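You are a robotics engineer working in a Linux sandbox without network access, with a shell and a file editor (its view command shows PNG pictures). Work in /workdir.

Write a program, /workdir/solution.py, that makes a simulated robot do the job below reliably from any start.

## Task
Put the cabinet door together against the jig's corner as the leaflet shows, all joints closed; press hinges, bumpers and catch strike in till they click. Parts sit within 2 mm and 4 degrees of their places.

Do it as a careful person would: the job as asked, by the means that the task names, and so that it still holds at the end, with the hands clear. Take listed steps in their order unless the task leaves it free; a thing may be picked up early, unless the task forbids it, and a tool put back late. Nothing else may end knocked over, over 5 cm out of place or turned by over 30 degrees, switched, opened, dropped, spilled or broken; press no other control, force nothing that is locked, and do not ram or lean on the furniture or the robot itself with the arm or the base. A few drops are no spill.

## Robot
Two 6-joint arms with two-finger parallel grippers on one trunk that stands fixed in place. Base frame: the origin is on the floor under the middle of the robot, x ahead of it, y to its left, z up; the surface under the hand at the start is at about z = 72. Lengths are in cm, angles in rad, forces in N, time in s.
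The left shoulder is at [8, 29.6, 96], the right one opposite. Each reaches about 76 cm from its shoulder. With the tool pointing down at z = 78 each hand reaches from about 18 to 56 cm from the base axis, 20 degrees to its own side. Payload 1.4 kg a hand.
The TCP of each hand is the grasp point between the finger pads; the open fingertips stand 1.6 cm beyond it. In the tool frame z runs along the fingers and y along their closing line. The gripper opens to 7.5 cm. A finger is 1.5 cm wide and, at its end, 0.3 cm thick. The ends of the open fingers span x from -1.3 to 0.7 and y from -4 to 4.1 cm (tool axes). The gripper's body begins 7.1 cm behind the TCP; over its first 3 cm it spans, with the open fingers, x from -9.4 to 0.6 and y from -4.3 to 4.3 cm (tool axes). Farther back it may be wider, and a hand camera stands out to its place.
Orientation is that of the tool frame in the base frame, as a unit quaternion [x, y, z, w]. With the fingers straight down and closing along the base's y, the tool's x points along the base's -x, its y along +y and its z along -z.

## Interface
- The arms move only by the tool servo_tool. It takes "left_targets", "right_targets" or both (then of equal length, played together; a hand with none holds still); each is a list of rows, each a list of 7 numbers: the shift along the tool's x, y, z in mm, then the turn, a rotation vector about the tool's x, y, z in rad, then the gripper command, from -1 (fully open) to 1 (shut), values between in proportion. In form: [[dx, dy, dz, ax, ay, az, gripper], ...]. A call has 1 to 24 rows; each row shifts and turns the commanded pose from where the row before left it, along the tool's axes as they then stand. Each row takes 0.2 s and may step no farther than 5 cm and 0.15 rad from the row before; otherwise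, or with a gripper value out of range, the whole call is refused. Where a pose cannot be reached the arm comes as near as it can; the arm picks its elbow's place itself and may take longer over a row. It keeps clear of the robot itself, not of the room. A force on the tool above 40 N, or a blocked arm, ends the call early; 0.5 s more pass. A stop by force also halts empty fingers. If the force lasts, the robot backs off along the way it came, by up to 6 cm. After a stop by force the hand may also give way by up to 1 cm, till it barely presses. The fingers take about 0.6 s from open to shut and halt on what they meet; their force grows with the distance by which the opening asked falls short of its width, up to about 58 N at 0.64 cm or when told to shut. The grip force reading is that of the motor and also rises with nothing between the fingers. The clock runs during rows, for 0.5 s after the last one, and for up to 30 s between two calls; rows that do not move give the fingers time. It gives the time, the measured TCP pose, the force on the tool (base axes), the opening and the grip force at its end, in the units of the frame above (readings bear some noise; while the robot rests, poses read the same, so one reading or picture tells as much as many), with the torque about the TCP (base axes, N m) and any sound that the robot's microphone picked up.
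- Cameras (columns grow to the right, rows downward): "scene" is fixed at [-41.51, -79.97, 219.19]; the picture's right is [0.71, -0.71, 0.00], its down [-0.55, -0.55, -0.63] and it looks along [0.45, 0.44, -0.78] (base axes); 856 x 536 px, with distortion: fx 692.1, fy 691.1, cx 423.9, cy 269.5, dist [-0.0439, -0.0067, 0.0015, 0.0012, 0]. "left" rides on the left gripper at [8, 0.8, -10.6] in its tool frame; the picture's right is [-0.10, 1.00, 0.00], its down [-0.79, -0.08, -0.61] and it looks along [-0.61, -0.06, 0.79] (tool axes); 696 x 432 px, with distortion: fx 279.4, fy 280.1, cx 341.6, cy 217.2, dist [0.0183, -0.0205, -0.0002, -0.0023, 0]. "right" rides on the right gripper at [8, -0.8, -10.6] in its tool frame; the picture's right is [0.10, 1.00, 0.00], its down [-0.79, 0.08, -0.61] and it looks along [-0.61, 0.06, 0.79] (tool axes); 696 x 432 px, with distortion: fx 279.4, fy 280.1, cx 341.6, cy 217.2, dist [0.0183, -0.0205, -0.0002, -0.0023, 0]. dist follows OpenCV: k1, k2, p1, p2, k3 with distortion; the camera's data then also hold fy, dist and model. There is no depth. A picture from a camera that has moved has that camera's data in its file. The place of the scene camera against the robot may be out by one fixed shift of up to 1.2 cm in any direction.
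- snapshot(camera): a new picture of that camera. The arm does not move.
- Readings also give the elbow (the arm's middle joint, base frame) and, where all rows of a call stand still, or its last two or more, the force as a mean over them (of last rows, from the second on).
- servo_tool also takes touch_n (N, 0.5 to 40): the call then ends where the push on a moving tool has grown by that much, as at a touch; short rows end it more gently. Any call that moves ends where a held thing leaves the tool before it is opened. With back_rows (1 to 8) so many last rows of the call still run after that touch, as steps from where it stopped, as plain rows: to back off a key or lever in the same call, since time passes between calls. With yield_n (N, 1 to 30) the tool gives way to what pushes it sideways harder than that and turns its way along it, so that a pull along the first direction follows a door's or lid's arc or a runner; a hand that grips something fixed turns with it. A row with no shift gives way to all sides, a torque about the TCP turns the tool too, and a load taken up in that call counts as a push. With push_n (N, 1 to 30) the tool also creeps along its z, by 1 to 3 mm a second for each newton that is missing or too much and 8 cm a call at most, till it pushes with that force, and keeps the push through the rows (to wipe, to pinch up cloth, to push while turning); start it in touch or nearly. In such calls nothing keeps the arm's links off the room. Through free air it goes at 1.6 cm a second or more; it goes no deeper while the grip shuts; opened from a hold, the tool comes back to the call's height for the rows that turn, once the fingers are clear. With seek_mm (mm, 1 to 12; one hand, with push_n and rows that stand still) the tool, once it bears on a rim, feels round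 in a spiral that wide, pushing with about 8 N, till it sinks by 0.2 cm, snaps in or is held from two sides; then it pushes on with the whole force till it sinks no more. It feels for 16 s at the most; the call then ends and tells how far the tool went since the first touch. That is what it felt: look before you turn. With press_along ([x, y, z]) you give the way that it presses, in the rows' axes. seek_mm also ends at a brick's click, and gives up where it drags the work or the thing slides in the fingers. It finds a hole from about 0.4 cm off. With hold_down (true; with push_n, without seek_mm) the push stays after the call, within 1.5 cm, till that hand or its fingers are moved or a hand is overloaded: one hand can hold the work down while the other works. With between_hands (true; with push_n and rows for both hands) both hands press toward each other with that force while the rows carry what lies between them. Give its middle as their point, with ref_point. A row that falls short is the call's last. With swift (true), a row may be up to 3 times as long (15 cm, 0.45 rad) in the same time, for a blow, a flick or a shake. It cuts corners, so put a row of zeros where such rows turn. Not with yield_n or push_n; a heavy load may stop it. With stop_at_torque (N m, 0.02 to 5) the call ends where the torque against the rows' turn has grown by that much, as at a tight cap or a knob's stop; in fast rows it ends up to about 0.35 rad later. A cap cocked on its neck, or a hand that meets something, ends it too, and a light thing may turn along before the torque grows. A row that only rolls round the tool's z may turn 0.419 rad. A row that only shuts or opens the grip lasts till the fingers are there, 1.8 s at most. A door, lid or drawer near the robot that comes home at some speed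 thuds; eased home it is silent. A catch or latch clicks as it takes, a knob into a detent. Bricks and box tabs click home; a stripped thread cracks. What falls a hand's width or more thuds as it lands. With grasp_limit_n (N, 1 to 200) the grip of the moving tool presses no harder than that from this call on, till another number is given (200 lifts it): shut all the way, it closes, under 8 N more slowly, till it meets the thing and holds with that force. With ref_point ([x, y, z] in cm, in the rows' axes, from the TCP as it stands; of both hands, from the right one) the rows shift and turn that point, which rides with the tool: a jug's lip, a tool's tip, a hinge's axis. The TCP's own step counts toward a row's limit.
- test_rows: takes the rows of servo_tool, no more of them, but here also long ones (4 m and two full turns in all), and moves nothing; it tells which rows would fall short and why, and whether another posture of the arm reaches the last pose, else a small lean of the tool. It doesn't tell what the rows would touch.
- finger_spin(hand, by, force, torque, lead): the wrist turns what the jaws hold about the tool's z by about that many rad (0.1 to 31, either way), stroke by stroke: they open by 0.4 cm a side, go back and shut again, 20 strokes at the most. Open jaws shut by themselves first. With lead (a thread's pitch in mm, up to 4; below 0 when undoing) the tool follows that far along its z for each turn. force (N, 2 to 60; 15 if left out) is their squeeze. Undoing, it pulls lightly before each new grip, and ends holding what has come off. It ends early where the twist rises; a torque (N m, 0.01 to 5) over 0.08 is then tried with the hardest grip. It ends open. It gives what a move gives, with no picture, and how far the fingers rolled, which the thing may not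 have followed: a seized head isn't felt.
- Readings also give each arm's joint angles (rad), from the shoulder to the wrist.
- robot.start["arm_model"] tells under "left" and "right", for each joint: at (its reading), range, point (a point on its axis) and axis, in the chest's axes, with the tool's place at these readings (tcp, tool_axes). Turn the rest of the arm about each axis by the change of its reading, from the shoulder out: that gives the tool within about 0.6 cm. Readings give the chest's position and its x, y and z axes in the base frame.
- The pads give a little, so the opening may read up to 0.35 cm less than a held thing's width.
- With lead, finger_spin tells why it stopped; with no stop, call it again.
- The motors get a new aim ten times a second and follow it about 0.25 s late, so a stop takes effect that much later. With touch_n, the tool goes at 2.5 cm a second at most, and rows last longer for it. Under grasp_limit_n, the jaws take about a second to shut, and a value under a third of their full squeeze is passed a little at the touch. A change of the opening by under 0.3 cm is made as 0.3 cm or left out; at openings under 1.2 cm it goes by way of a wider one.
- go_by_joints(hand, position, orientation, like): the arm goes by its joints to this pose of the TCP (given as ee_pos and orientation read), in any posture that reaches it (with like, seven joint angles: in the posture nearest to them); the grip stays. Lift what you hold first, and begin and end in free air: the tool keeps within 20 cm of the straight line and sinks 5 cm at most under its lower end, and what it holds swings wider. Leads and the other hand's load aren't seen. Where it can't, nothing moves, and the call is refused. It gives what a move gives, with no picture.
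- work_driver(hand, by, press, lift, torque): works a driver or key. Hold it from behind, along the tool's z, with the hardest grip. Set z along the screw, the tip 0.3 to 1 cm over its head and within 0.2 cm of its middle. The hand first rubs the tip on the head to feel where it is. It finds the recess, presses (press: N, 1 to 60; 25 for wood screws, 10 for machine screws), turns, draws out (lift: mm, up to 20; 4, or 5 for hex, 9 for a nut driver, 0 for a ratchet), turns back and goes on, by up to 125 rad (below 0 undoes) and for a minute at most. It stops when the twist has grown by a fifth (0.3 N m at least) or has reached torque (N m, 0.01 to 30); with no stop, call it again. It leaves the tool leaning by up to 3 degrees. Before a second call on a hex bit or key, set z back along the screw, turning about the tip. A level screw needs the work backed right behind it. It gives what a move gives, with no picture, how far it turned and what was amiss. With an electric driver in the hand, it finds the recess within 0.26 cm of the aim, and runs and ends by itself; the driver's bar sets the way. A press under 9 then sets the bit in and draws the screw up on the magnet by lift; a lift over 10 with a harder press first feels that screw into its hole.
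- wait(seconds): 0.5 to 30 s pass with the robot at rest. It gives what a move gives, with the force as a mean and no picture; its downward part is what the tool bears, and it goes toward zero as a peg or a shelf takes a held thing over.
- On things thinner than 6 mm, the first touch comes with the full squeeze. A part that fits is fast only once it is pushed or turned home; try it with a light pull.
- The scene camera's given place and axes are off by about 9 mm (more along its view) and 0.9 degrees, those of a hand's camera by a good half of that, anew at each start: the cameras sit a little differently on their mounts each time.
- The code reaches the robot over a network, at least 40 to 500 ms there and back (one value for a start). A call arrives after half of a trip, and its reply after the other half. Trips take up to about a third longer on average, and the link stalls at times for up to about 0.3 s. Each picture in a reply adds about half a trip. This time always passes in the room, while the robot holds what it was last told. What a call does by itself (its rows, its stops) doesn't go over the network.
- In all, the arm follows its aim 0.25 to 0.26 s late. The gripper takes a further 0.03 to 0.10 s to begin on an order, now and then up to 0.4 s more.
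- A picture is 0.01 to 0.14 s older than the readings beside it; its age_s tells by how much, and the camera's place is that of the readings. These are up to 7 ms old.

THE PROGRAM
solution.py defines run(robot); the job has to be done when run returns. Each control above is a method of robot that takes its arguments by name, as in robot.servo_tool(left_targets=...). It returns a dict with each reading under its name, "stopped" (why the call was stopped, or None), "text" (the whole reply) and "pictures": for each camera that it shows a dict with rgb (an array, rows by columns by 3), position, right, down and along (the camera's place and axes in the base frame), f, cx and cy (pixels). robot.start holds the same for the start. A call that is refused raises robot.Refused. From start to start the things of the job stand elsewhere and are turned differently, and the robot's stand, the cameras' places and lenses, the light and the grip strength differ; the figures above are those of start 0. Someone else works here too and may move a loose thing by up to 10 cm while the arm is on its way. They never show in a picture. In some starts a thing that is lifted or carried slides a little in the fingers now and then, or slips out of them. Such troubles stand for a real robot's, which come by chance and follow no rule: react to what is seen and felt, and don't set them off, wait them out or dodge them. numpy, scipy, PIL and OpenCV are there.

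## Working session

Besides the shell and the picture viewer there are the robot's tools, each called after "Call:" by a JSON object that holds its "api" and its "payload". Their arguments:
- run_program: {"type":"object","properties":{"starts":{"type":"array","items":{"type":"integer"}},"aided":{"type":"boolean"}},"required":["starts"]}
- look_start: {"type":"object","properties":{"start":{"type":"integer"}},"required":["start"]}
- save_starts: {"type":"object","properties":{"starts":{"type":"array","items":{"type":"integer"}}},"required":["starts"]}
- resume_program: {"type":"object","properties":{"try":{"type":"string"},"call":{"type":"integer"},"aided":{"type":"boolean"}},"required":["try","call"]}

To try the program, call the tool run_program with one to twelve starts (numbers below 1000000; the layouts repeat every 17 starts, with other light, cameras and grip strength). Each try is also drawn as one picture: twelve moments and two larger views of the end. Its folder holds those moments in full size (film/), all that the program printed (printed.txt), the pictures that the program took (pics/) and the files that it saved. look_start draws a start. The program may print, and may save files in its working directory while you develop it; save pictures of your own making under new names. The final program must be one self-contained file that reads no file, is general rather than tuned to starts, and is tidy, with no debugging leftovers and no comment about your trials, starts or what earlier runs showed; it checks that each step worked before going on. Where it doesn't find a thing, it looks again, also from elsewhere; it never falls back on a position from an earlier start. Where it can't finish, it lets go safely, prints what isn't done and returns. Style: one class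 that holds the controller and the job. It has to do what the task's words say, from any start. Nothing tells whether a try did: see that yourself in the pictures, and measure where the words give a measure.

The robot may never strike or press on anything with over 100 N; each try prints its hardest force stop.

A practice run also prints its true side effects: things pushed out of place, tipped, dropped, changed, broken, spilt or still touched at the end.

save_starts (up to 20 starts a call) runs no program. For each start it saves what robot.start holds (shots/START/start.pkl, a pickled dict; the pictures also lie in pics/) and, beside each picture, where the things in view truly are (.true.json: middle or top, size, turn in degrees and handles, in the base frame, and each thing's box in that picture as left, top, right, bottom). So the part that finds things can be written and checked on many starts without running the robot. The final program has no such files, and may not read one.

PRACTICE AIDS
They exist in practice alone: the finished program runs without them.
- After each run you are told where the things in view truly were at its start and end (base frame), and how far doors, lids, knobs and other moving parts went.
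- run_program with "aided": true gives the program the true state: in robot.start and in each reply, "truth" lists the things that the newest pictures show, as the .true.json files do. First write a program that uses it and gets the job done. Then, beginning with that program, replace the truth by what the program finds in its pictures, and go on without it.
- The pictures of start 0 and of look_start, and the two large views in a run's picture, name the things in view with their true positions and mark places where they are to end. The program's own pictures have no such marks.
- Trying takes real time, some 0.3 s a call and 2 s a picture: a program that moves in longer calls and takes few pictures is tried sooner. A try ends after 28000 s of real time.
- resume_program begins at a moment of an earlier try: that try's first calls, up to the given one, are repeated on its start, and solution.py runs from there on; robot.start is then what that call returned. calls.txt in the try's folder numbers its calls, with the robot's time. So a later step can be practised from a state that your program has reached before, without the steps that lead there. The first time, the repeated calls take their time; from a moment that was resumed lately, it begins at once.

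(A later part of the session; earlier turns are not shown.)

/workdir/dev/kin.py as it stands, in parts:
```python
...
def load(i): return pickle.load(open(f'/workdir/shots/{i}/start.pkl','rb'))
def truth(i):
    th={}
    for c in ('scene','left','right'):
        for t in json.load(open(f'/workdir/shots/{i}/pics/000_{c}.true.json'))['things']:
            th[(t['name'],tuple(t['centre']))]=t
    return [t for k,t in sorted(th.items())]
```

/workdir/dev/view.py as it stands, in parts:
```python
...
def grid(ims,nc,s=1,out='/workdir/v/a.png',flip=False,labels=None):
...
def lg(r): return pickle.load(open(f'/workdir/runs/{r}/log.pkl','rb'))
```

```bash
cd /workdir; ls; ls dev runs; cat solution.py; cat dev/kin.py dev/cam.py dev/devbot.py dev/view.py
```

```text
dev
pics
runs
shots
solution.py
start0
v
dev:
__pycache__
ba0.py
ba1.py
cam.py
devbot.py
finger.py
fingers.pkl
fit0.py
kin.py
view.py

runs:
002_start1
003_start14
005_start14
005_start16
005_start26
006_start1
006_start16
import sys; sys.path.insert(0,'/workdir/dev')
from devbot import *
CAMP=np.array([8,0,-10.6])
def run(robot):
    d=Dev(robot); rng=np.random.default_rng(1)
    layout16=True
    d.move({'left':([32,30,96],R_()),'right':([32,-30,96],R_())})
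    d.move({'left':([40,45,104],R_(0,60)),'right':([40,-25,104],R_(0,60))},still=1)
    for w in (7.5,4,0):
        for h in d.arm: d.grip(h,w); d.snap(h,'finger')
    for h in d.arm: d.grip(h,7.5)
    def ok(h,p,R):
        q,e=d.arm[h].ik(p,R,d.q(h)); return e<.01 and (np.minimum(q-d.arm[h].rng[:,0],d.arm[h].rng[:,1]-q)>.04).all()
    def sample(h):
        sg=1 if h=='left' else -1
        while True:
            p=np.array([rng.uniform(30,46),rng.uniform(12,50) if sg>0 else rng.uniform(-42,-8),rng.uniform(84,95)])
            R=R_(0,rng.uniform(-20,25),rng.uniform(-70,70))
            if ok(h,p,R) and (p+R@[-9.4,0,-7])[0]<54: return p,R
    for k in range(9):
        while True:
            g={h:sample(h) for h in d.arm}
            if g['left'][0][1]-g['right'][0][1]>42: break
        d.move(g,still=2)
        for h in d.arm: d.snap(h,'survey')
    d.move({'left':([32,30,96],R_()),'right':([32,-30,96],R_())})
    def close(h,pt,yaw,pitch,dist,ang,tag,zmin=76.5):
        R=R_(yaw,pitch); a=np.radians(ang)
        while True:
            p=np.array(pt)-R@(CAMP+dist*np.array([-np.sin(a),0,np.cos(a)]))
            if min((p+R@v)[2] for v in ([0,0,1.6],[9.5,0,-9]))>zmin: break
            dist+=.3
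        if not ok(h,p,R): print('skip',tag,yaw,pitch); return
        p0,R0=d.cmd[h]
        d.move({h:(p0+[0,0,max(0,86-p0[2])],R0)}); d.move({h:(p+[0,0,max(0,86-p[2])],R)}); d.move({h:(p,R)},still=2); d.snap(h,tag); print(tag,yaw,pitch,dist)
    if robot.start['left_ee_pos']==[28.21, 17.82, 102.01]:
        for yaw,pitch in((0,5),(0,40),(50,35),(95,30),(-40,25)): close('right',[51,-30.5,73.3],yaw,pitch,8,15,'hinge',78)
        for yaw,pitch in((0,0),(0,40),(70,35)): close('right',[34.3,-36.8,72.7],yaw,pitch,7,12,'bumper',77.5)
        for yaw,pitch in((30,10),(40,45)): close('right',[44.2,-1.6,73.5],yaw,pitch,7,12,'strike')
        for yaw,pitch in((10,30),(40,45)): close('right',[56,-20.5,74],yaw,pitch,9,12,'block',78)
        for yaw,pitch in((0,35),(60,40)): close('right',[27,-21,73.3],yaw,pitch,7,12,'plank')
        d.move({'right':([32,-30,92],R_())})
        for yaw,pitch in((0,40),(50,40),(-50,40)): close('left',[56.5,48.5,73],yaw,pitch,7,12,'rail')
        for yaw,pitch in((0,40),(-45,40)): close('left',[25,40,73],yaw,pitch,7,12,'stileend')
        for yaw,pitch in((0,0),(-60,35)): close('left',[46,42,73.9],yaw,pitch,7,12,'cup')
        for yaw,pitch in((30,35),(0,30),(-20,35)): close('left',[49,23,73],yaw,pitch,9,15,'corner')
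        for yaw,pitch in((0,40),(-50,40)): close('left',[25,24,73],yaw,pitch,7,12,'fenceend')
    else:
        for yaw,pitch in((0,5),(0,40),(50,35),(85,30),(-25,25)): close('right',[53.7,-20.7,75],yaw,pitch,9,10,'hingeup',82.5)
        for yaw,pitch in((0,5),(0,40),(50,35),(-35,30)): close('right',[54.9,-33.9,73.3],yaw,pitch,8,15,'hinge',82)
        d.move({'right':([32,-30,96],R_())})
        for w in (7.5,0):
          d.grip('left',w)
          for roll in (0,45,90,-90):
            d.move({'left':([38,12,90],R_(0,0,roll)),'right':([36,-10,93],R_(70,50))},still=2); d.snap('right','grip')
    d.save()
import numpy as np, pickle, json
from scipy.spatial.transform import Rotation as Rot
np.set_printoptions(precision=3, suppress=True, linewidth=200)
def rot(v):
    v=np.asarray(v,float); a=np.sqrt(v@v)
    if a<1e-12: return np.eye(3)
    x,y,z=v/a; K=np.array([[0,-z,y],[z,0,-x],[-y,x,0]])
    return np.eye(3)+np.sin(a)*K+(1-np.cos(a))*K@K
def log(R): return Rot.from_matrix(R).as_rotvec()
J=[0,1,3,4,5,6]
class Arm:
    def __init__(s,start,h):
        m=start['arm_model'][h]; c=np.array([0,0,96.])
        s.q0=np.array(m['at'])[J]; s.rng=np.array(m['range'])[J]
        s.pt=np.array(m['point'])[J]+c; s.ax=np.array(m['axis'])[J]; s.ax/=np.linalg.norm(s.ax,axis=1)[:,None]
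        s.p=np.array(m['tcp'])+c; s.R=Rot.from_matrix(np.array(m['tool_axes']).T).as_matrix()
    def fk(s,q,full=False):
        R=np.eye(3);t=np.zeros(3);P=[];A=[]
        for i in range(6):
            P.append(R@s.pt[i]+t);A.append(R@s.ax[i])
            Ri=rot(s.ax[i]*(q[i]-s.q0[i])); t=t+R@(s.pt[i]-Ri@s.pt[i]); R=R@Ri
        if full: return R@s.p+t,R@s.R,np.array(P),np.array(A)
        return R@s.p+t,R@s.R
    def ik(s,p,R,q=None,it=60):
        q=np.array(s.q0 if q is None else q,float)
        for k in range(it):
            p1,R1,P,A=s.fk(q,True)
            e=np.r_[p-p1,20*log(R@R1.T)]
            if np.abs(e).max()<1e-3: break
            Jm=np.vstack([np.cross(A,p1-P).T,20*A.T])
            d=np.linalg.solve(Jm.T@Jm+0.5*np.eye(6),Jm.T@e)
            q=np.clip(q+d*min(1,.4/np.abs(d).max()),s.rng[:,0],s.rng[:,1])
        return q,np.linalg.norm(e)
DOWN=np.diag([-1.,1,-1])
def R_(yaw=0,pitch=0,roll=0):
    return rot([0,0,np.radians(yaw)])@rot([0,-np.radians(pitch),0])@DOWN@rot([0,0,-np.radians(roll)])
def load(i): return pickle.load(open(f'/workdir/shots/{i}/start.pkl','rb'))
def truth(i):
    th={}
    for c in ('scene','left','right'):
        for t in json.load(open(f'/workdir/shots/{i}/pics/000_{c}.true.json'))['things']:
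            th[(t['name'],tuple(t['centre']))]=t
    return [t for k,t in sorted(th.items())]
from kin import *
import cv2
from view import *
class Cam:
    def __init__(s,c):
        s.K=np.array([[c['f'],0,c['cx']],[0,c['fy'],c['cy']],[0,0,1]]); s.d=np.array(c['dist'],float)
    def pix(s,X):
        z=np.maximum(X[...,2],1e-3); x=X[...,0]/z; y=X[...,1]/z; r=np.minimum(x*x+y*y,3.2); k1,k2,p1,p2,k3=s.d
        g=1+r*(k1+r*k2)
        return np.stack([s.K[0,0]*(x*g+2*p1*x*y+p2*(r+2*x*x))+s.K[0,2],s.K[1,1]*(y*g+p1*(r+2*y*y)+2*p2*x*y)+s.K[1,2]],-1)
    def norm(s,uv):
        return cv2.undistortPointsIter(np.asarray(uv,float).reshape(-1,1,2),s.K,s.d,None,None,(3,50,1e-8)).reshape(-1,2)
def campose(c): return np.array(c['position']),Rot.from_matrix(np.array([c['right'],c['down'],c['along']]).T).as_matrix()
def ortho(rgb,cam,p,R,x0,x1,y0,y1,res,z,mask=None):
    xs=np.arange(x1,x0,-res);ys=np.arange(y1,y0,-res)
    X=np.stack(np.broadcast_arrays(xs[:,None],ys[None],z),-1); Xc=(X-p)@R
    uv=cam.pix(Xc).astype(np.float32)
    ok=(Xc[...,2]>1)&((Xc[...,0]**2+Xc[...,1]**2)<1.8*Xc[...,2]**2)
    m=np.full(rgb.shape[:2],255,np.uint8) if mask is None else mask
    ok&=cv2.remap(m,uv[...,0],uv[...,1],cv2.INTER_NEAREST)>0
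    return cv2.remap(rgb,uv[...,0],uv[...,1],cv2.INTER_CUBIC),ok,uv
import sys; sys.path.insert(0,'/workdir/dev')
from kin import *
import time
class Dev:
    def __init__(s,robot):
        s.r=robot; s.last=robot.start; s.shots=[]; s.g={'left':-1,'right':-1}
        s.arm={h:Arm(robot.start,h) for h in('left','right')}
        s.cmd={h:s.pose(h) for h in s.arm}
    def pose(s,h): return np.array(s.last[h+'_ee_pos']),Rot.from_quat(s.last[h+'_orientation']).as_matrix()
    def q(s,h): return np.array(s.last[h+'_joint angles'])[J]
    def rows(s,h,p,R,n):
        p0,R0=s.cmd[h]; rv=log(R0.T@R); rows=[];Rc=R0
        for i in range(n):
            rows.append(list(Rc.T@(p-p0)/n*10)+list(rv/n)+[s.g[h]]); Rc=Rc@rot(rv/n)
        return rows
    def move(s,goals,step=4.5,still=0,**kw):
        goals={h:(np.array(p,float),R) for h,(p,R) in goals.items()}
        n=max(int(max(np.linalg.norm(p-s.cmd[h][0])/step,np.linalg.norm(log(s.cmd[h][1].T@R))/0.14))+1 for h,(p,R) in goals.items())
        rows={h:s.rows(h,p,R,n)+[[0]*6+[s.g[h]]]*still for h,(p,R) in goals.items()}
        for k in range(0,n+still,24):
            s.last=s.r.servo_tool(**{h+'_targets':v[k:k+24] for h,v in rows.items()},**kw)
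        for h,(p,R) in goals.items():
            s.cmd[h]=(p,R); pm,Rm=s.pose(h)
            if np.linalg.norm(pm-p)>1.5 or s.last['stopped']:
                print('SHORT',h,pm-p,s.last['stopped'],s.last['text'].split('time:')[0], s.last['text'].split('chest axes')[1][60:]); s.cmd[h]=(pm,Rm)
        return s.last
    def grip(s,h,w,n=3):
        s.g[h]=float(np.clip(1-2*w/7.5,-1,1)); s.last=s.r.servo_tool(**{h+'_targets':[[0]*6+[s.g[h]]]*n})
    def snap(s,h,tag=''):
        r=s.r.snapshot(camera=h); c=r['pictures'][h]
        s.shots.append(dict(hand=h,tag=tag,pic=c,read={k:v for k,v in s.last.items() if k not in('pictures','text','truth','arm_model')},truth=r.get('truth'),cmd=s.cmd.get(h)))
        return c
    def save(s):
        pickle.dump(dict(start={k:v for k,v in s.r.start.items()},shots=s.shots),open('log.pkl','wb'))
import cv2,numpy as np,pickle
def grid(ims,nc,s=1,out='/workdir/v/a.png',flip=False,labels=None):
    ims=[np.ascontiguousarray((im[::-1,::-1] if flip else im)[:,:,::-1] if im.ndim==3 else np.dstack([im[::-1,::-1] if flip else im]*3)) for im in ims]
    if s!=1: ims=[cv2.resize(im,None,fx=s,fy=s,interpolation=cv2.INTER_AREA if s<1 else cv2.INTER_CUBIC) for im in ims]
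    H=max(im.shape[0] for im in ims);W=max(im.shape[1] for im in ims)
    ims=[cv2.copyMakeBorder(im,0,H-im.shape[0],0,W-im.shape[1],0) for im in ims]
    if labels is not None:
        for im,l in zip(ims,labels): cv2.putText(im,str(l),(4,16),0,.5,(0,255,255),1)
    while len(ims)%nc: ims.append(np.zeros_like(ims[0]))
    cv2.imwrite(out,np.vstack([np.hstack(ims[j:j+nc]) for j in range(0,len(ims),nc)]))
def lg(r): return pickle.load(open(f'/workdir/runs/{r}/log.pkl','rb'))
```

```bash
cd /workdir; cat dev/ba1.py dev/finger.py
```

```text
import os; os.environ['OPENBLAS_NUM_THREADS']='1'
from cam import *
import sys,itertools,time
from scipy.sparse import coo_matrix
from scipy.sparse.csgraph import connected_components
cv2.setNumThreads(1)
def rots(v): return Rot.from_rotvec(v).as_matrix()
def fkb(a,q):
    n=len(q);R=np.tile(np.eye(3),(n,1,1));t=np.zeros((n,3));P=[];A=[]
    for i in range(6):
        P.append(R@a.pt[i]+t);A.append(R@a.ax[i]);R=R@rots(np.outer(q[:,i]-a.q0[i],a.ax[i]));t=P[-1]-R@a.pt[i]
    return R@a.p+t,R@a.R,np.stack(P,1),np.stack(A,1)
def grav(p,R,P,A):
    com=np.stack([(P[:,1]+P[:,2])/2,(P[:,2]+P[:,3])/2,(P[:,3]+P[:,4])/2,(P[:,4]+P[:,5])/2,p+R@[-4.4,0,-10]],1);ms=np.array([1.5,1.0,.45,.4,.7])*.098
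    return np.stack([sum(ms[k]*np.einsum('ni,ni->n',np.cross(com[:,k]-P[:,i],[0,0,-1]),A[:,i]) for k in range(max(0,i-1),5)) for i in range(6)],1)
def features(S):
    cam=Cam(S[0]['pic']);masks={}
    for h in('left','right'):
        g=np.stack([s['pic']['rgb'].mean(2) for s in S if s['hand']==h])
        m=(np.percentile(g,85,axis=0)<95)&(g.std(0)<30); m[:150]=0
        masks[h]=255-cv2.dilate(cv2.morphologyEx(m.astype(np.uint8)*255,cv2.MORPH_OPEN,np.ones((3,3))),np.ones((17,17)))
    sift=cv2.SIFT_create(contrastThreshold=0.015,edgeThreshold=6,enable_precise_upscale=True); F=[]
    for s in S:
        g=cv2.cvtColor(s['pic']['rgb'],cv2.COLOR_RGB2GRAY); p,R=campose(s['pic'])
        o,ok,uv=ortho(g,cam,p,R,10,75,p[1]-35,p[1]+35,.12,73.,masks[s['hand']])
        ok=cv2.erode(ok.astype(np.uint8),np.ones((11,11)))
        k=list({(round(a.pt[0],2),round(a.pt[1],2)):a for a in sift.detect(o,ok) if a.size<12}.values())
        for a in k:a.angle=0
        k,de=sift.compute(o,k); pt=np.array([a.pt for a in k],np.float32)
        px=cv2.remap(uv,pt[:,:1].copy(),pt[:,1:].copy(),cv2.INTER_LINEAR).reshape(-1,2)
        F.append((np.c_[75-pt[:,1]*.12,p[1]+35-pt[:,0]*.12],cam.norm(px),np.sqrt(de/de.sum(1,keepdims=True))))
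    M=[]
    for i,j in itertools.combinations(range(len(S)),2):
        a,b=F[i],F[j]; D=a[2]@b[2].T; D[(abs(a[0][:,None,0]-b[0][None,:,0])>8)|(abs(a[0][:,None,1]-b[0][None,:,1])>8)]=0
        jb=D.argmax(1);ia=np.arange(len(jb));best=D[ia,jb];mut=D.argmax(0)[jb]==ia;D[ia,jb]=0
        ok=mut&(best>.9)&((1-best)<.55*(1-D.max(1)))
        if ok.sum()>=8: M.append(np.c_[np.full(ok.sum(),i),ia[ok],np.full(ok.sum(),j),jb[ok]])
    return F,np.vstack(M)
class Model:
    def __init__(s,L,S,feat):
        s.S=S;n=len(S);s.arms={h:Arm(L['start'],h) for h in('left','right')};s.idx={h:np.array([i for i in range(n) if S[i]['hand']==h]) for h in s.arms}
        s.Q=np.zeros((n,6));s.G=np.zeros((n,6));s.D=np.zeros((n,6));s.mt={};s.mR={}
        for h,a in s.arms.items():
            ii=s.idx[h];q=np.array([np.array(S[i]['read'][h+'_joint angles'])[J] for i in ii]);p,R,P,A=fkb(a,q)
            cp=np.array([campose(S[i]['pic'])[0] for i in ii]);cR=np.array([campose(S[i]['pic'])[1] for i in ii])
            s.mt[h]=np.einsum('nji,nj->ni',R,cp-p).mean(0);s.mR[h]=Rot.from_matrix(R.transpose(0,2,1)@cR).mean().as_matrix()
            for k,i in enumerate(ii):
                Rt=cR[k]@s.mR[h].T; s.Q[i]=a.ik(cp[k]-Rt@s.mt[h],Rt,q[k])[0]
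            s.G[ii]=grav(p,R,P,A);s.D[ii[1:]]=np.clip(np.diff(s.Q[ii],axis=0)/.01,-1,1)
        s.Phi,sg=feat(s.Q,s.G,s.D); s.k=s.Phi.shape[2]+6; s.sig=np.tile(np.r_[sg,[.8]*3,[.012]*3],2)
    def cams(s,x,e):
        n=len(s.S);Pc=np.zeros((n,3));Rc=np.zeros((n,3,3));Jc=np.zeros((n,6,2*s.k))
        for m,(h,a) in enumerate(s.arms.items()):
            ii=s.idx[h];y=x[m*s.k:(m+1)*s.k];p,R,P,A=fkb(a,s.Q[ii]+s.Phi[ii]@y[:-6])
            c=p+R@(s.mt[h]+y[-6:-3]);Pc[ii]=c;Rc[ii]=R@rot(y[-3:])@s.mR[h]
            Jq=np.concatenate([np.cross(A,c[:,None]-P),A],2).transpose(0,2,1);o=m*s.k
            Jc[ii,:,o:o+s.k-6]=Jq@s.Phi[ii];Jc[ii,:3,o+s.k-6:o+s.k-3]=R;Jc[ii,3:,o+s.k-3:o+s.k]=R
        return Pc+e[:,:3],rots(e[:,3:])@Rc,Jc
def pairfit(md,F,M):
    n=len(F);x=np.zeros(2*md.k);e=np.zeros((n,6));off=np.r_[0,np.cumsum([len(f[1]) for f in F])];ob=np.vstack([f[1] for f in F]);ob3=np.c_[ob,np.ones(len(ob))]
    a=off[M[:,0]]+M[:,1];b=off[M[:,2]]+M[:,3];i,j=M[:,0],M[:,2]
    for it in range(14):
        P,R,Jc=md.cams(x,e);out=[]
        for c,o in((i,a),(j,b)):
            d=np.einsum('nij,nj->ni',R[c],ob3[o]);v=d*((73-P[c,2])/d[:,2])[:,None];T=np.eye(3)[None,:2]-(d[:,:2]/d[:,2:])[:,:,None]*[0,0,1]
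            out.append(((P[c]+v)[:,:2],np.concatenate([T,np.cross(v[:,None],T)],2)@Jc[c]))
        r=out[1][0]-out[0][0];Jm=(out[0][1]-out[1][1]).reshape(-1,len(x));sc=max(.5,4*.75**it);er=np.linalg.norm(r,axis=1);w=np.repeat(1/(1+(er/sc)**2)**2/sc**2,2)/10
        x+=np.linalg.solve(Jm.T@(Jm*w[:,None])+np.diag(md.sig**-2),Jm.T@(w*r.ravel())-x/md.sig**2)
    P,R,_=md.cams(x,e);da=np.einsum('nij,nj->ni',R[i],ob3[a]);db=np.einsum('nij,nj->ni',R[j],ob3[b]);nn=np.cross(da,db);gap=abs(np.einsum('ni,ni->n',nn,P[i]-P[j]))/np.linalg.norm(nn,axis=1)
    ok=(gap<.5)&(er<2.5);print('pairs',len(M),ok.sum(),np.median(er))
    _,lab=connected_components(coo_matrix((np.ones(ok.sum()),(a[ok],b[ok])),shape=(len(ob),)*2),directed=False)
    ci=np.repeat(np.arange(n),np.diff(off));cnt=np.bincount(lab);uq=np.bincount(np.unique(np.c_[lab,ci],axis=0)[:,0]);keep=((cnt>=3)&(uq==cnt))[lab]
    return x,ci[keep],np.unique(lab[keep],return_inverse=True)[1],ob[keep]
def ba(md,x,ci,pi,ob,se):
    n=len(md.S);m=pi.max()+1;e=np.zeros((n,6));P,R,_=md.cams(x,e)
    d=np.einsum('nij,nj->ni',R[ci],np.c_[ob,np.ones(len(ob))]); X1=P[ci]+d*((73-P[ci,2])/d[:,2])[:,None]
    X=np.stack([np.bincount(pi,X1[:,k])/np.bincount(pi) for k in range(3)],1);K=len(x)
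    for it in range(16):
        P,R,Jk=md.cams(x,e)
        Xc=np.einsum('nji,nj->ni',R[ci],X[pi]-P[ci]); r=(ob-Xc[:,:2]/Xc[:,2:])*280
        er=np.linalg.norm(r,axis=1); sc=max(.6,6*.7**it); w=1/(1+(er/sc)**2)/.3**2
        D=np.zeros((len(ci),2,3));D[:,0,0]=D[:,1,1]=1;D[:,:,2]=-Xc[:,:2]/Xc[:,2:];D*=280/Xc[:,2,None,None]
        Jx=D@R[ci].transpose(0,2,1); Jc=np.concatenate([-Jx,np.cross(Jx,(X[pi]-P[ci])[:,None])],2)
        U=np.zeros((n,6,6));V=np.zeros((m,3,3));W=np.zeros((m,n,6,3));gu=np.zeros((n,6));gv=np.zeros((m,3))
        np.add.at(U,ci,w[:,None,None]*Jc.transpose(0,2,1)@Jc);np.add.at(V,pi,w[:,None,None]*Jx.transpose(0,2,1)@Jx);W[pi,ci]=w[:,None,None]*Jc.transpose(0,2,1)@Jx
        np.add.at(gu,ci,np.einsum('nij,ni->nj',Jc,r*w[:,None]));np.add.at(gv,pi,np.einsum('nij,ni->nj',Jx,r*w[:,None]));V+=np.eye(3)*.1
        Vi=np.linalg.inv(V);W=W.reshape(m,n*6,3);Y=W@Vi
        from scipy.linalg import block_diag
        Yf=Y.transpose(1,0,2).reshape(n*6,-1);H=block_diag(*U)-Yf@W.transpose(1,0,2).reshape(n*6,-1).T;g=gu.ravel()-Yf@gv.ravel()
        T=np.c_[Jk.reshape(n*6,K),np.eye(n*6)];sg=np.r_[md.sig,np.tile(se,n)];z=np.r_[x,e.ravel()]
        A=T.T@H@T+np.diag(sg**-2.);dz=np.linalg.solve(A,T.T@g-z/sg**2);dc=T@dz
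        x=x+dz[:K];e=e+dz[K:].reshape(n,6);X+=np.einsum('mij,mj->mi',Vi,gv-np.einsum('mak,a->mk',W,dc))
    cost=(np.log1p((er/sc)**2)*sc**2/.09).sum()+((z/sg)**2).sum()
    return x,e,X,er,cost,np.sqrt(np.diag(np.linalg.inv(A)))[:K]
def mk(*names):
    def feat(Q,G,D):
        I=np.eye(6);c=[np.tile(I,(len(Q),1,1))];sg=[[.035]*6]
        for nm in names:
            v,s_={'g':(G,np.array([1e-4,.002,.002,.02,.02,.02])),'dir':(D,[.003]*6),'sgn':(np.tanh(G/.05),[.003]*6),'gain':(Q-[0,.3,1.8,1,1.57,0],[.01]*6)}[nm]
            c.append(v[:,:,None]*I);sg.append(s_)
        return np.concatenate(c,2),np.concatenate(sg)
    return feat
if __name__=='__main__':
  for run in sys.argv[1:]:
    t=time.time();L=lg(run); S=[s for s in L['shots'] if s['tag']=='survey'];F,M=features(S);print(run,'feat',time.time()-t)
    md=Model(L,S,mk());x0,ci,pi,ob=pairfit(md,F,M);print(len(ci),pi.max(),time.time()-t)
    for names in ((),('g',),('g','dir'),('g','dir','sgn'),('g','dir','gain')):
        md=Model(L,S,mk(*names));x=np.zeros(2*md.k)
        for m in(0,1): x[m*md.k:m*md.k+6]=x0[m*12:m*12+6];x[(m+1)*md.k-6:(m+1)*md.k]=x0[m*12+6:m*12+12]
        x,e,X,er,cost,sd=ba(md,x,ci,pi,ob,np.r_[[.05]*3,[.001]*3])
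        print(names,'cost %.0f med %.2f'%(cost,np.median(er)),e[:,:3].std(0),np.degrees(e[:,3:].std(0)),'z',np.percentile(X[:,2],[10,30,50,70]).round(2))
        if len(names)>=2:
          for m in(0,1):
            y=x[m*md.k:(m+1)*md.k];print('    ',*[np.degrees(y[i:i+6]).round(2) for i in range(0,md.k-6,6)],y[-6:-3].round(2),np.degrees(y[-3:]).round(2))
        if names==('g','dir'): pickle.dump((x,e,X,md.cams(x,e)[:2]),open(f'/workdir/runs/{run}/ba.pkl','wb')); print('     sd',np.degrees(sd[:6]).round(2),sd[md.k-6:md.k-3].round(2))
from ba1 import *
from scipy.ndimage import map_coordinates
from scipy.optimize import least_squares
def sdf(rgb):
    g=cv2.resize(rgb.mean(2).astype(np.float32),None,fx=3,fy=3,interpolation=cv2.INTER_CUBIC)
    t=cv2.threshold(rgb.mean(2).astype(np.uint8),0,1,cv2.THRESH_OTSU)[0]
    k=np.ones((25,25),np.uint8);lo=cv2.blur(cv2.erode(g,k),(9,9));hi=cv2.blur(cv2.dilate(g,k),(9,9))
    m=(g<np.where((lo<t)&(hi>t)&(hi-lo>70),(lo+hi)/2,t)).astype(np.uint8)
    n,lab,st,_=cv2.connectedComponentsWithStats(m);m=(lab==1+st[1:,4].argmax()).astype(np.uint8)
    m=cv2.drawContours(m,cv2.findContours(m,cv2.RETR_EXTERNAL,cv2.CHAIN_APPROX_NONE)[0],-1,1,-1)
    return cv2.GaussianBlur(cv2.distanceTransform(1-m,cv2.DIST_L2,5)-cv2.distanceTransform(m,cv2.DIST_L2,5)+(m-.5),(0,0),1.2)/3
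def nominal(h):
    s=1 if h=='left' else -1
    r=np.array([-.0975*s,.9952,0]);a=np.array([-.6083,-.0596*s,.7915]);return np.array([8,.8*s,-10.6]),Rot.from_matrix(np.array([r,np.cross(a,r),a]).T).as_matrix()
if __name__=='__main__':
  G=[]
  for run in ('005_start14','005_start26','005_start16','006_start1'):
    L=lg(run);S=[s for s in L['shots'] if s['tag']=='survey'];md=Model(L,S,mk('g','dir'))
    x=pickle.load(open(f'/workdir/runs/{run}/ba.pkl','rb'))[0] if run[2]=='5' else None
    for m,h in enumerate(('left','right')):
        print(md.mt[h],md.mR[h].T.ravel().round(4))
        ims=[(s['read'][h+'_opening'],sdf(s['pic']['rgb']),s['pic']['rgb']) for s in L['shots'] if s['tag']=='finger' and s['hand']==h and s['read'][h+'_opening']>3.5]
        G.append((h,ims,None if x is None else x[(m+1)*md.k-6:(m+1)*md.k]+np.r_[md.mt[h]-nominal(h)[0],log(md.mR[h]@nominal(h)[1].T)]))
  cam=Cam(S[0]['pic'])
  # side, pixel, x guess
  seg=[(-1,(130,306),.8,(214,233),.5),(-1,(226,219),.6,(249,191.5),.4),(-1,(262,215),-1.7,(259.5,310),-6.5),(-1,(117,342),.8,(165,385),-1),
       (1,(448,215),.5,(518,270),.8),(1,(414,179),.4,(433,201),.6),(1,(407,205),-1.6,(418,280),-5),(1,(541,299),.8,(563,333),.8),(1,(562,349),.8,(530,389),-1),(1,(415,324.5),.8,(348,329),.8),(1,(333,338),.8,(333,357),.8)]
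  t0,R0=nominal('left');V=[]
  for s,a,xa,b,xb in seg:
    for uv,xx in((a,xa),(b,xb)):
        d=R0@np.r_[cam.norm(uv)[0],1];V.append(t0+d*(xx-t0[0])/d[0]-[0,s*3.75,0])
  V0=np.array(V).reshape(-1,2,3);side=np.array([s[0] for s in seg]);tt=np.linspace(0,1,7)[None,:,None]
  def proj(V,h,y,w):
    t,R=nominal(h);X=(V[:,:1]*(1-tt)+V[:,1:]*tt+side[:,None,None]*[0,w/2,0]).reshape(-1,3)*[1,1 if h=='left' else -1,1]
    return cam.pix((X-t-y[:3])@rot(y[3:])@R)
  def res1(V,g,y): return np.concatenate([map_coordinates(D,(proj(V,g[0],y,w)*3+1).T[::-1],order=1,mode='nearest') for w,D,_ in g[1]])
  Y=np.array([least_squares(lambda y:np.r_[res1(V0,g,y),y/np.r_[[.8]*3,[.012]*3]*2],np.zeros(6),loss='soft_l1',diff_step=None,x_scale=[1,1,1,.02,.02,.02]).x for g in G])
  ax=V0[:,1]-V0[:,0];ax/=np.linalg.norm(ax,axis=1)[:,None]
  def f(z):
    V=z[48:].reshape(-1,2,3);Y=z[:48].reshape(8,6);out=[res1(V,g,y)/.4 for g,y in zip(G,Y)]
    for g,y in zip(G,Y):
        out.append(y/np.r_[[.8]*3,[.012]*3])
        if g[2] is not None:
            yy=y-g[2]; yy[:3]-=np.cross([0,0,yy[5]],nominal(g[0])[0]+[4.4,0,0]); out.append(yy/[.04,.03,.08,.002,.002,.012])
    out+=[(V-V0).ravel()/2,np.einsum('sij,sj->si',V-V0,ax).ravel()/.3]
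    return np.concatenate(out)
  r=least_squares(f,np.r_[Y.ravel(),V0.ravel()],loss='soft_l1',x_scale=np.r_[np.tile([1,1,1,.02,.02,.02],8),np.ones(V0.size)],max_nfev=40)
  V=r.x[48:].reshape(-1,2,3);Y=r.x[:48].reshape(8,6)
  for g,y in zip(G,Y): print(g[0],y[:3],np.degrees(y[3:]),None if g[2] is None else (g[2][:3],np.degrees(g[2][3:])),'rms',res1(V,g,y).std())
  print(np.c_[side,V.reshape(-1,6)]); pickle.dump((side,V),open('fingers.pkl','wb'))
  ims=[]
  for g,y in list(zip(G,Y))[3:7]:
    w,D,im=g[1][1];im=im.copy()
    for u in proj(V,g[0],y,w): cv2.circle(im,tuple(np.round(u).astype(int)),1,(255,0,0),-1)
    ims.append(im[140:,80:620])
  grid(ims,2)
```

View /workdir/start0/pics/000_scene.png

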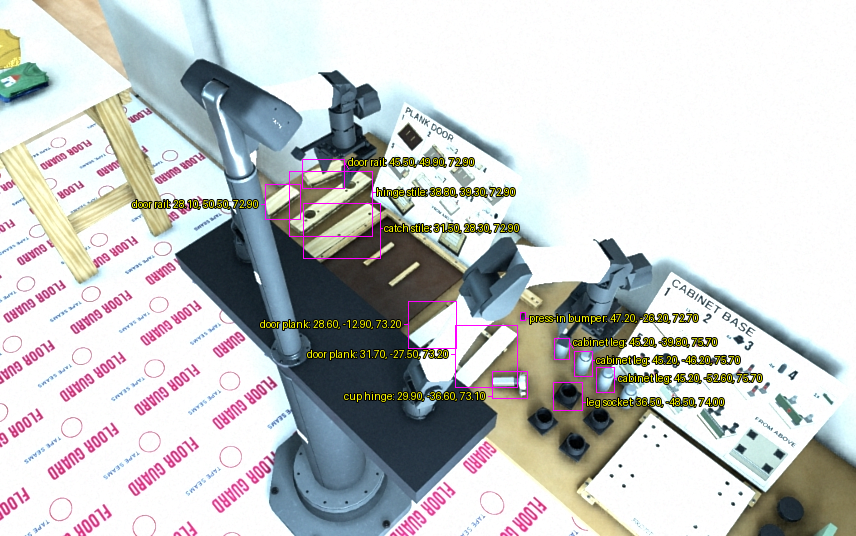

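```bash
cd /workdir/dev; cat > lay.py <<'E'
from kin import *
import collections
print(json.load(open('/workdir/shots/0/pics/000_scene.true.json'))['things'][:3])
for i in range(17):
    th={}
    for k in (i,i+17):
        for t in truth(k): th[(t['name'],tuple(np.round(t['centre'],0)))]=t
    d=collections.defaultdict(list)
    for (n,c),t in sorted(th.items()):
        if n in('cabinet leg','leg socket','cabinet base panel') : 
            if n=='cabinet leg' and 'leg' not in d: d['leg'].append('%.0f,%.0f'%tuple(t['centre'][:2]))
            continue
        d[n].append('(%.0f,%.0f,%.1f|%s)'%(*t['centre'],','.join(str(int(round(v))) for k,v in t.items() if k in('turn','yaw_deg','tilt_deg','yaw','tilt','turn_deg') and np.isscalar(v))))
    print(i,'; '.join(n.split()[-1 if 'stile' not in n else 0]+('St' if 'stile' in n else '')+' '+''.join(v) for n,v in d.items()))
E
python lay.py
```

```text
[{'name': 'hinge stile', 'centre': [38.8, 39.3, 72.9], 'size': [28.0, 5.5, 1.9], 'yaw': 3.0, 'tilt': 0, 'foot_top_z': [72.0, 73.9], 'box': [289, 171, 372, 236]}, {'name': 'catch stile', 'centre': [31.5, 28.3, 72.9], 'size': [28.0, 5.5, 1.9], 'yaw': 0.0, 'tilt': 0, 'foot_top_z': [72.0, 73.9], 'box': [303, 203, 380, 258]}, {'name': 'door rail', 'centre': [28.1, 50.5, 72.9], 'size': [5.0, 13.4, 1.9], 'yaw': -85.0, 'tilt': 0, 'foot_top_z': [72.0, 73.9], 'box': [265, 184, 300, 219]}]
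0 leg 45,-53; catchSt (32,28,72.9|0,0); strike (50,-37,72.9|-87,0); hinge (30,-37,73.1|-143,105)(62,-20,73.1|139,105); plank (29,-13,73.2|-4,0)(30,-20,73.2|0,0)(32,-28,73.2|4,0); rail (28,50,72.9|-85,0)(46,50,72.9|-103,0); hingeSt (39,39,72.9|3,0); bumper (46,-13,72.7|46,90)(47,-26,72.7|37,90)
1 leg 55,-45; catchSt (42,25,72.9|1,0); strike (72,-31,72.9|-58,0); hinge (54,-21,75.9|-89,0)(55,-34,73.1|-153,105); plank (38,-36,72.8|-1,15)(40,-25,73.2|0,0)(40,-17,73.2|0,0); rail (36,44,72.9|-91,0)(58,45,72.9|-79,0); hingeSt (51,36,72.9|-2,0); bumper (50,-45,72.7|82,90)(51,1,73.3|81,90)
2 leg 55,-45; catchSt (43,28,72.9|-1,0); strike (54,3,73.5|-102,0); hinge (47,-40,73.1|-79,105)(56,-23,73.1|-28,105); plank (38,-25,73.2|-2,0)(39,-17,73.2|6,0)(41,-32,73.2|0,0); rail (35,45,72.9|-87,0)(66,42,72.9|-124,0); hingeSt (43,36,72.9|2,0); bumper (50,-8,73.3|-131,90)(74,-21,72.7|70,90)
3 leg 60,-45; catchSt (48,26,72.9|3,0); strike (74,-23,72.9|-67,0); hinge (50,-40,73.1|-87,105)(76,-38,73.1|-41,105); plank (44,-32,73.2|-1,0)(48,-24,73.2|1,0)(52,-17,73.2|-4,5); rail (44,46,72.9|-95,0)(63,45,72.9|-104,0); hingeSt (52,36,72.9|2,0); bumper (48,-3,73.3|150,90)(59,-36,72.7|161,90)
4 leg 50,-56; catchSt (38,22,72.9|-2,0); strike (42,-16,73.5|-56,0); hinge (35,-46,73.1|81,105)(59,-43,73.1|-97,105); leaflet (63,2,85.3|-90,0); plank (35,-37,73.2|0,0)(35,-22,73.2|-1,0)(44,-30,73.0|-2,4); rail (33,41,72.9|-83,0)(52,40,72.9|106,0); hingeSt (43,31,72.9|2,0); bumper (35,-9,73.3|141,90)(68,-24,72.7|-149,90)
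5 leg 45,-48; catchSt (31,36,72.9|177,0); hinge (53,-31,73.1|-86,105)(57,-16,73.1|-161,105); plank (30,-8,73.2|4,0)(32,-15,73.2|-4,0)(33,-25,73.2|2,22); rail (32,56,72.9|-94,0)(50,55,72.9|79,0); hingeSt (34,45,72.9|0,0); bumper (40,12,73.3|-69,90)(47,-16,72.7|165,90)
6 leg 45,-50; catchSt (32,20,72.9|3,0); strike (28,-2,73.5|-2,0); hinge (54,-43,73.1|157,105)(60,-46,73.1|62,105); leaflet (58,2,85.3|-90,0); plank (30,-31,73.2|-1,0)(32,-40,73.2|9,0)(32,-22,73.2|7,0); rail (32,38,72.9|-85,0)(53,34,72.9|-26,0); hingeSt (31,29,72.9|-179,0); bumper (46,-38,72.7|-100,90)(58,-22,72.7|-6,90)
7 catchSt (38,21,72.9|-179,0); strike (51,-28,72.9|-115,0); hinge (52,-35,73.1|18,105)(59,-45,73.1|178,105); leaflet (63,2,85.3|-90,0); plank (33,-37,73.2|-4,0)(34,-22,73.2|4,0)(36,-29,73.2|4,0); rail (30,40,72.9|-101,0)(54,42,72.9|-90,0); hingeSt (41,31,72.9|-1,0); bumper (39,-44,72.7|-24,90)(65,-32,72.7|-179,90)
8 leg 50,-48; catchSt (36,36,72.9|-176,0); strike (43,12,73.5|124,0); hinge (29,-33,73.1|158,105)(63,-22,73.7|-109,93); plank (34,-24,73.2|1,0)(35,-7,73.2|7,0)(36,-16,73.2|2,0); rail (34,55,72.9|-93,0)(50,53,72.9|-99,0); hingeSt (42,45,72.9|0,0); bumper (50,-17,72.7|-133,90)(64,-12,72.7|43,90)
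9 leg 50,-35; catchSt (38,36,72.9|-2,0); strike (67,-20,72.9|-62,0); hinge (40,-31,73.1|96,105)(63,-28,73.1|-107,105); leaflet (63,18,85.3|-90,0); plank (34,-7,73.2|-2,0)(36,-22,73.2|-3,0)(38,-15,73.2|3,0); rail (34,56,72.9|-98,0)(64,52,72.9|-78,0); hingeSt (41,44,72.9|1,0); bumper (48,18,73.3|-167,90)(68,-15,72.7|-122,90)
10 catchSt (43,40,72.9|1,0); strike (58,-8,72.9|46,0); hinge (47,-28,73.1|-10,105)(67,-15,73.1|-151,105); plank (38,-2,73.2|4,0)(41,-10,73.2|0,0)(42,-18,73.2|1,0); rail (36,61,72.9|-86,0)(54,58,72.9|-86,0); hingeSt (45,50,72.9|-2,0); bumper (49,8,73.3|174,90)(60,-22,72.7|166,90)
11 leg 45,-43; catchSt (33,42,72.9|1,0); strike (41,26,73.5|-163,0); hinge (52,-19,73.1|109,105)(63,-12,73.1|101,105); leaflet (58,22,85.3|-90,0); plank (30,-21,72.9|6,12)(30,-8,73.2|7,0)(31,-1,73.2|0,0); rail (28,59,72.9|-91,0)(52,60,72.9|-79,0); hingeSt (40,50,72.9|0,0); bumper (46,21,73.3|-127,90)(62,-20,72.7|-53,90)
12 leg 50,-40; catchSt (37,30,72.9|-1,0); strike (44,6,73.5|123,0); hinge (60,-12,73.3|-149,103)(62,-30,73.1|-175,105); leaflet (63,12,85.3|-90,0); plank (34,-20,73.2|6,0)(35,-32,72.9|-11,4)(42,-12,73.2|-3,5); rail (32,47,72.9|89,0)(53,48,72.9|74,0); hingeSt (44,39,72.9|1,0); bumper (50,-30,72.7|-73,90)(50,-9,72.7|89,90)
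13 catchSt (37,31,72.9|-1,0); strike (44,-40,72.9|73,0); hinge (51,-19,73.1|23,105)(65,-31,73.1|-54,105); plank (35,-13,73.2|0,0)(36,-20,73.2|0,0)(37,-31,73.0|-2,16); rail (31,48,72.9|-94,0)(49,49,72.9|-85,0); hingeSt (37,39,72.9|3,0); bumper (56,-34,72.7|-99,90)(60,-18,72.7|-141,90)
14 leg 50,-46; catchSt (37,32,72.9|1,0); strike (52,-22,72.9|-156,0); hinge (64,-16,73.1|-112,105)(66,-26,73.1|-140,105); leaflet (63,12,85.3|-90,0); plank (37,-21,73.2|2,0)(38,-11,73.2|4,0)(39,-31,72.8|4,16); rail (35,52,72.9|-92,0)(60,50,72.9|-78,0); hingeSt (37,41,72.9|-2,0); bumper (38,10,73.3|-80,90)(49,6,73.3|-125,90)
15 leg 50,-43; catchSt (38,41,72.9|6,0); strike (50,-7,72.9|100,0); hinge (36,-28,73.1|-151,105)(66,-19,73.1|-69,105); plank (35,-18,73.2|2,0)(36,-10,73.2|-1,0)(36,-3,73.2|0,0); rail (30,60,72.9|-98,0)(51,61,72.9|77,0); hingeSt (40,51,72.9|0,0); bumper (34,17,73.3|-112,90)(54,-2,72.7|-46,90)
16 leg 50,-40; catchSt (38,31,72.9|-3,0); strike (44,-2,73.5|-160,0); hinge (51,-30,73.1|121,105)(67,-15,73.1|-12,105); leaflet (63,12,85.3|-90,0); plank (33,-30,73.1|-3,17)(35,-21,73.2|0,0)(35,-12,73.2|-6,0); rail (31,50,72.9|-101,0)(62,46,72.9|-118,0); hingeSt (38,42,72.9|0,0); bumper (34,-37,72.7|-22,90)(49,-18,72.7|-41,90)
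```

```bash
cd /workdir/dev; python -c "
from view import *
L=lg('006_start16');S=L['shots']
print([(i,s['tag']) for i,s in enumerate(S)])
ii=[i for i,s in enumerate(S) if s['tag']=='survey']
grid([S[i]['pic']['rgb'] for i in ii[:12]],3,.75,flip=True,labels=ii[:12])
"
```

```text
[(0, 'finger'), (1, 'finger'), (2, 'finger'), (3, 'finger'), (4, 'finger'), (5, 'finger'), (6, 'survey'), (7, 'survey'), (8, 'survey'), (9, 'survey'), (10, 'survey'), (11, 'survey'), (12, 'survey'), (13, 'survey'), (14, 'survey'), (15, 'survey'), (16, 'survey'), (17, 'survey'), (18, 'survey'), (19, 'survey'), (20, 'survey'), (21, 'survey'), (22, 'survey'), (23, 'survey'), (24, 'hinge'), (25, 'hinge'), (26, 'hinge'), (27, 'hinge'), (28, 'hinge'), (29, 'bumper'), (30, 'bumper'), (31, 'bumper'), (32, 'strike'), (33, 'strike'), (34, 'block'), (35, 'block'), (36, 'plank'), (37, 'plank'), (38, 'rail'), (39, 'rail'), (40, 'rail'), (41, 'stileend'), (42, 'stileend'), (43, 'cup'), (44, 'cup'), (45, 'corner'), (46, 'corner'), (47, 'corner'), (48, 'fenceend'), (49, 'fenceend')]
```

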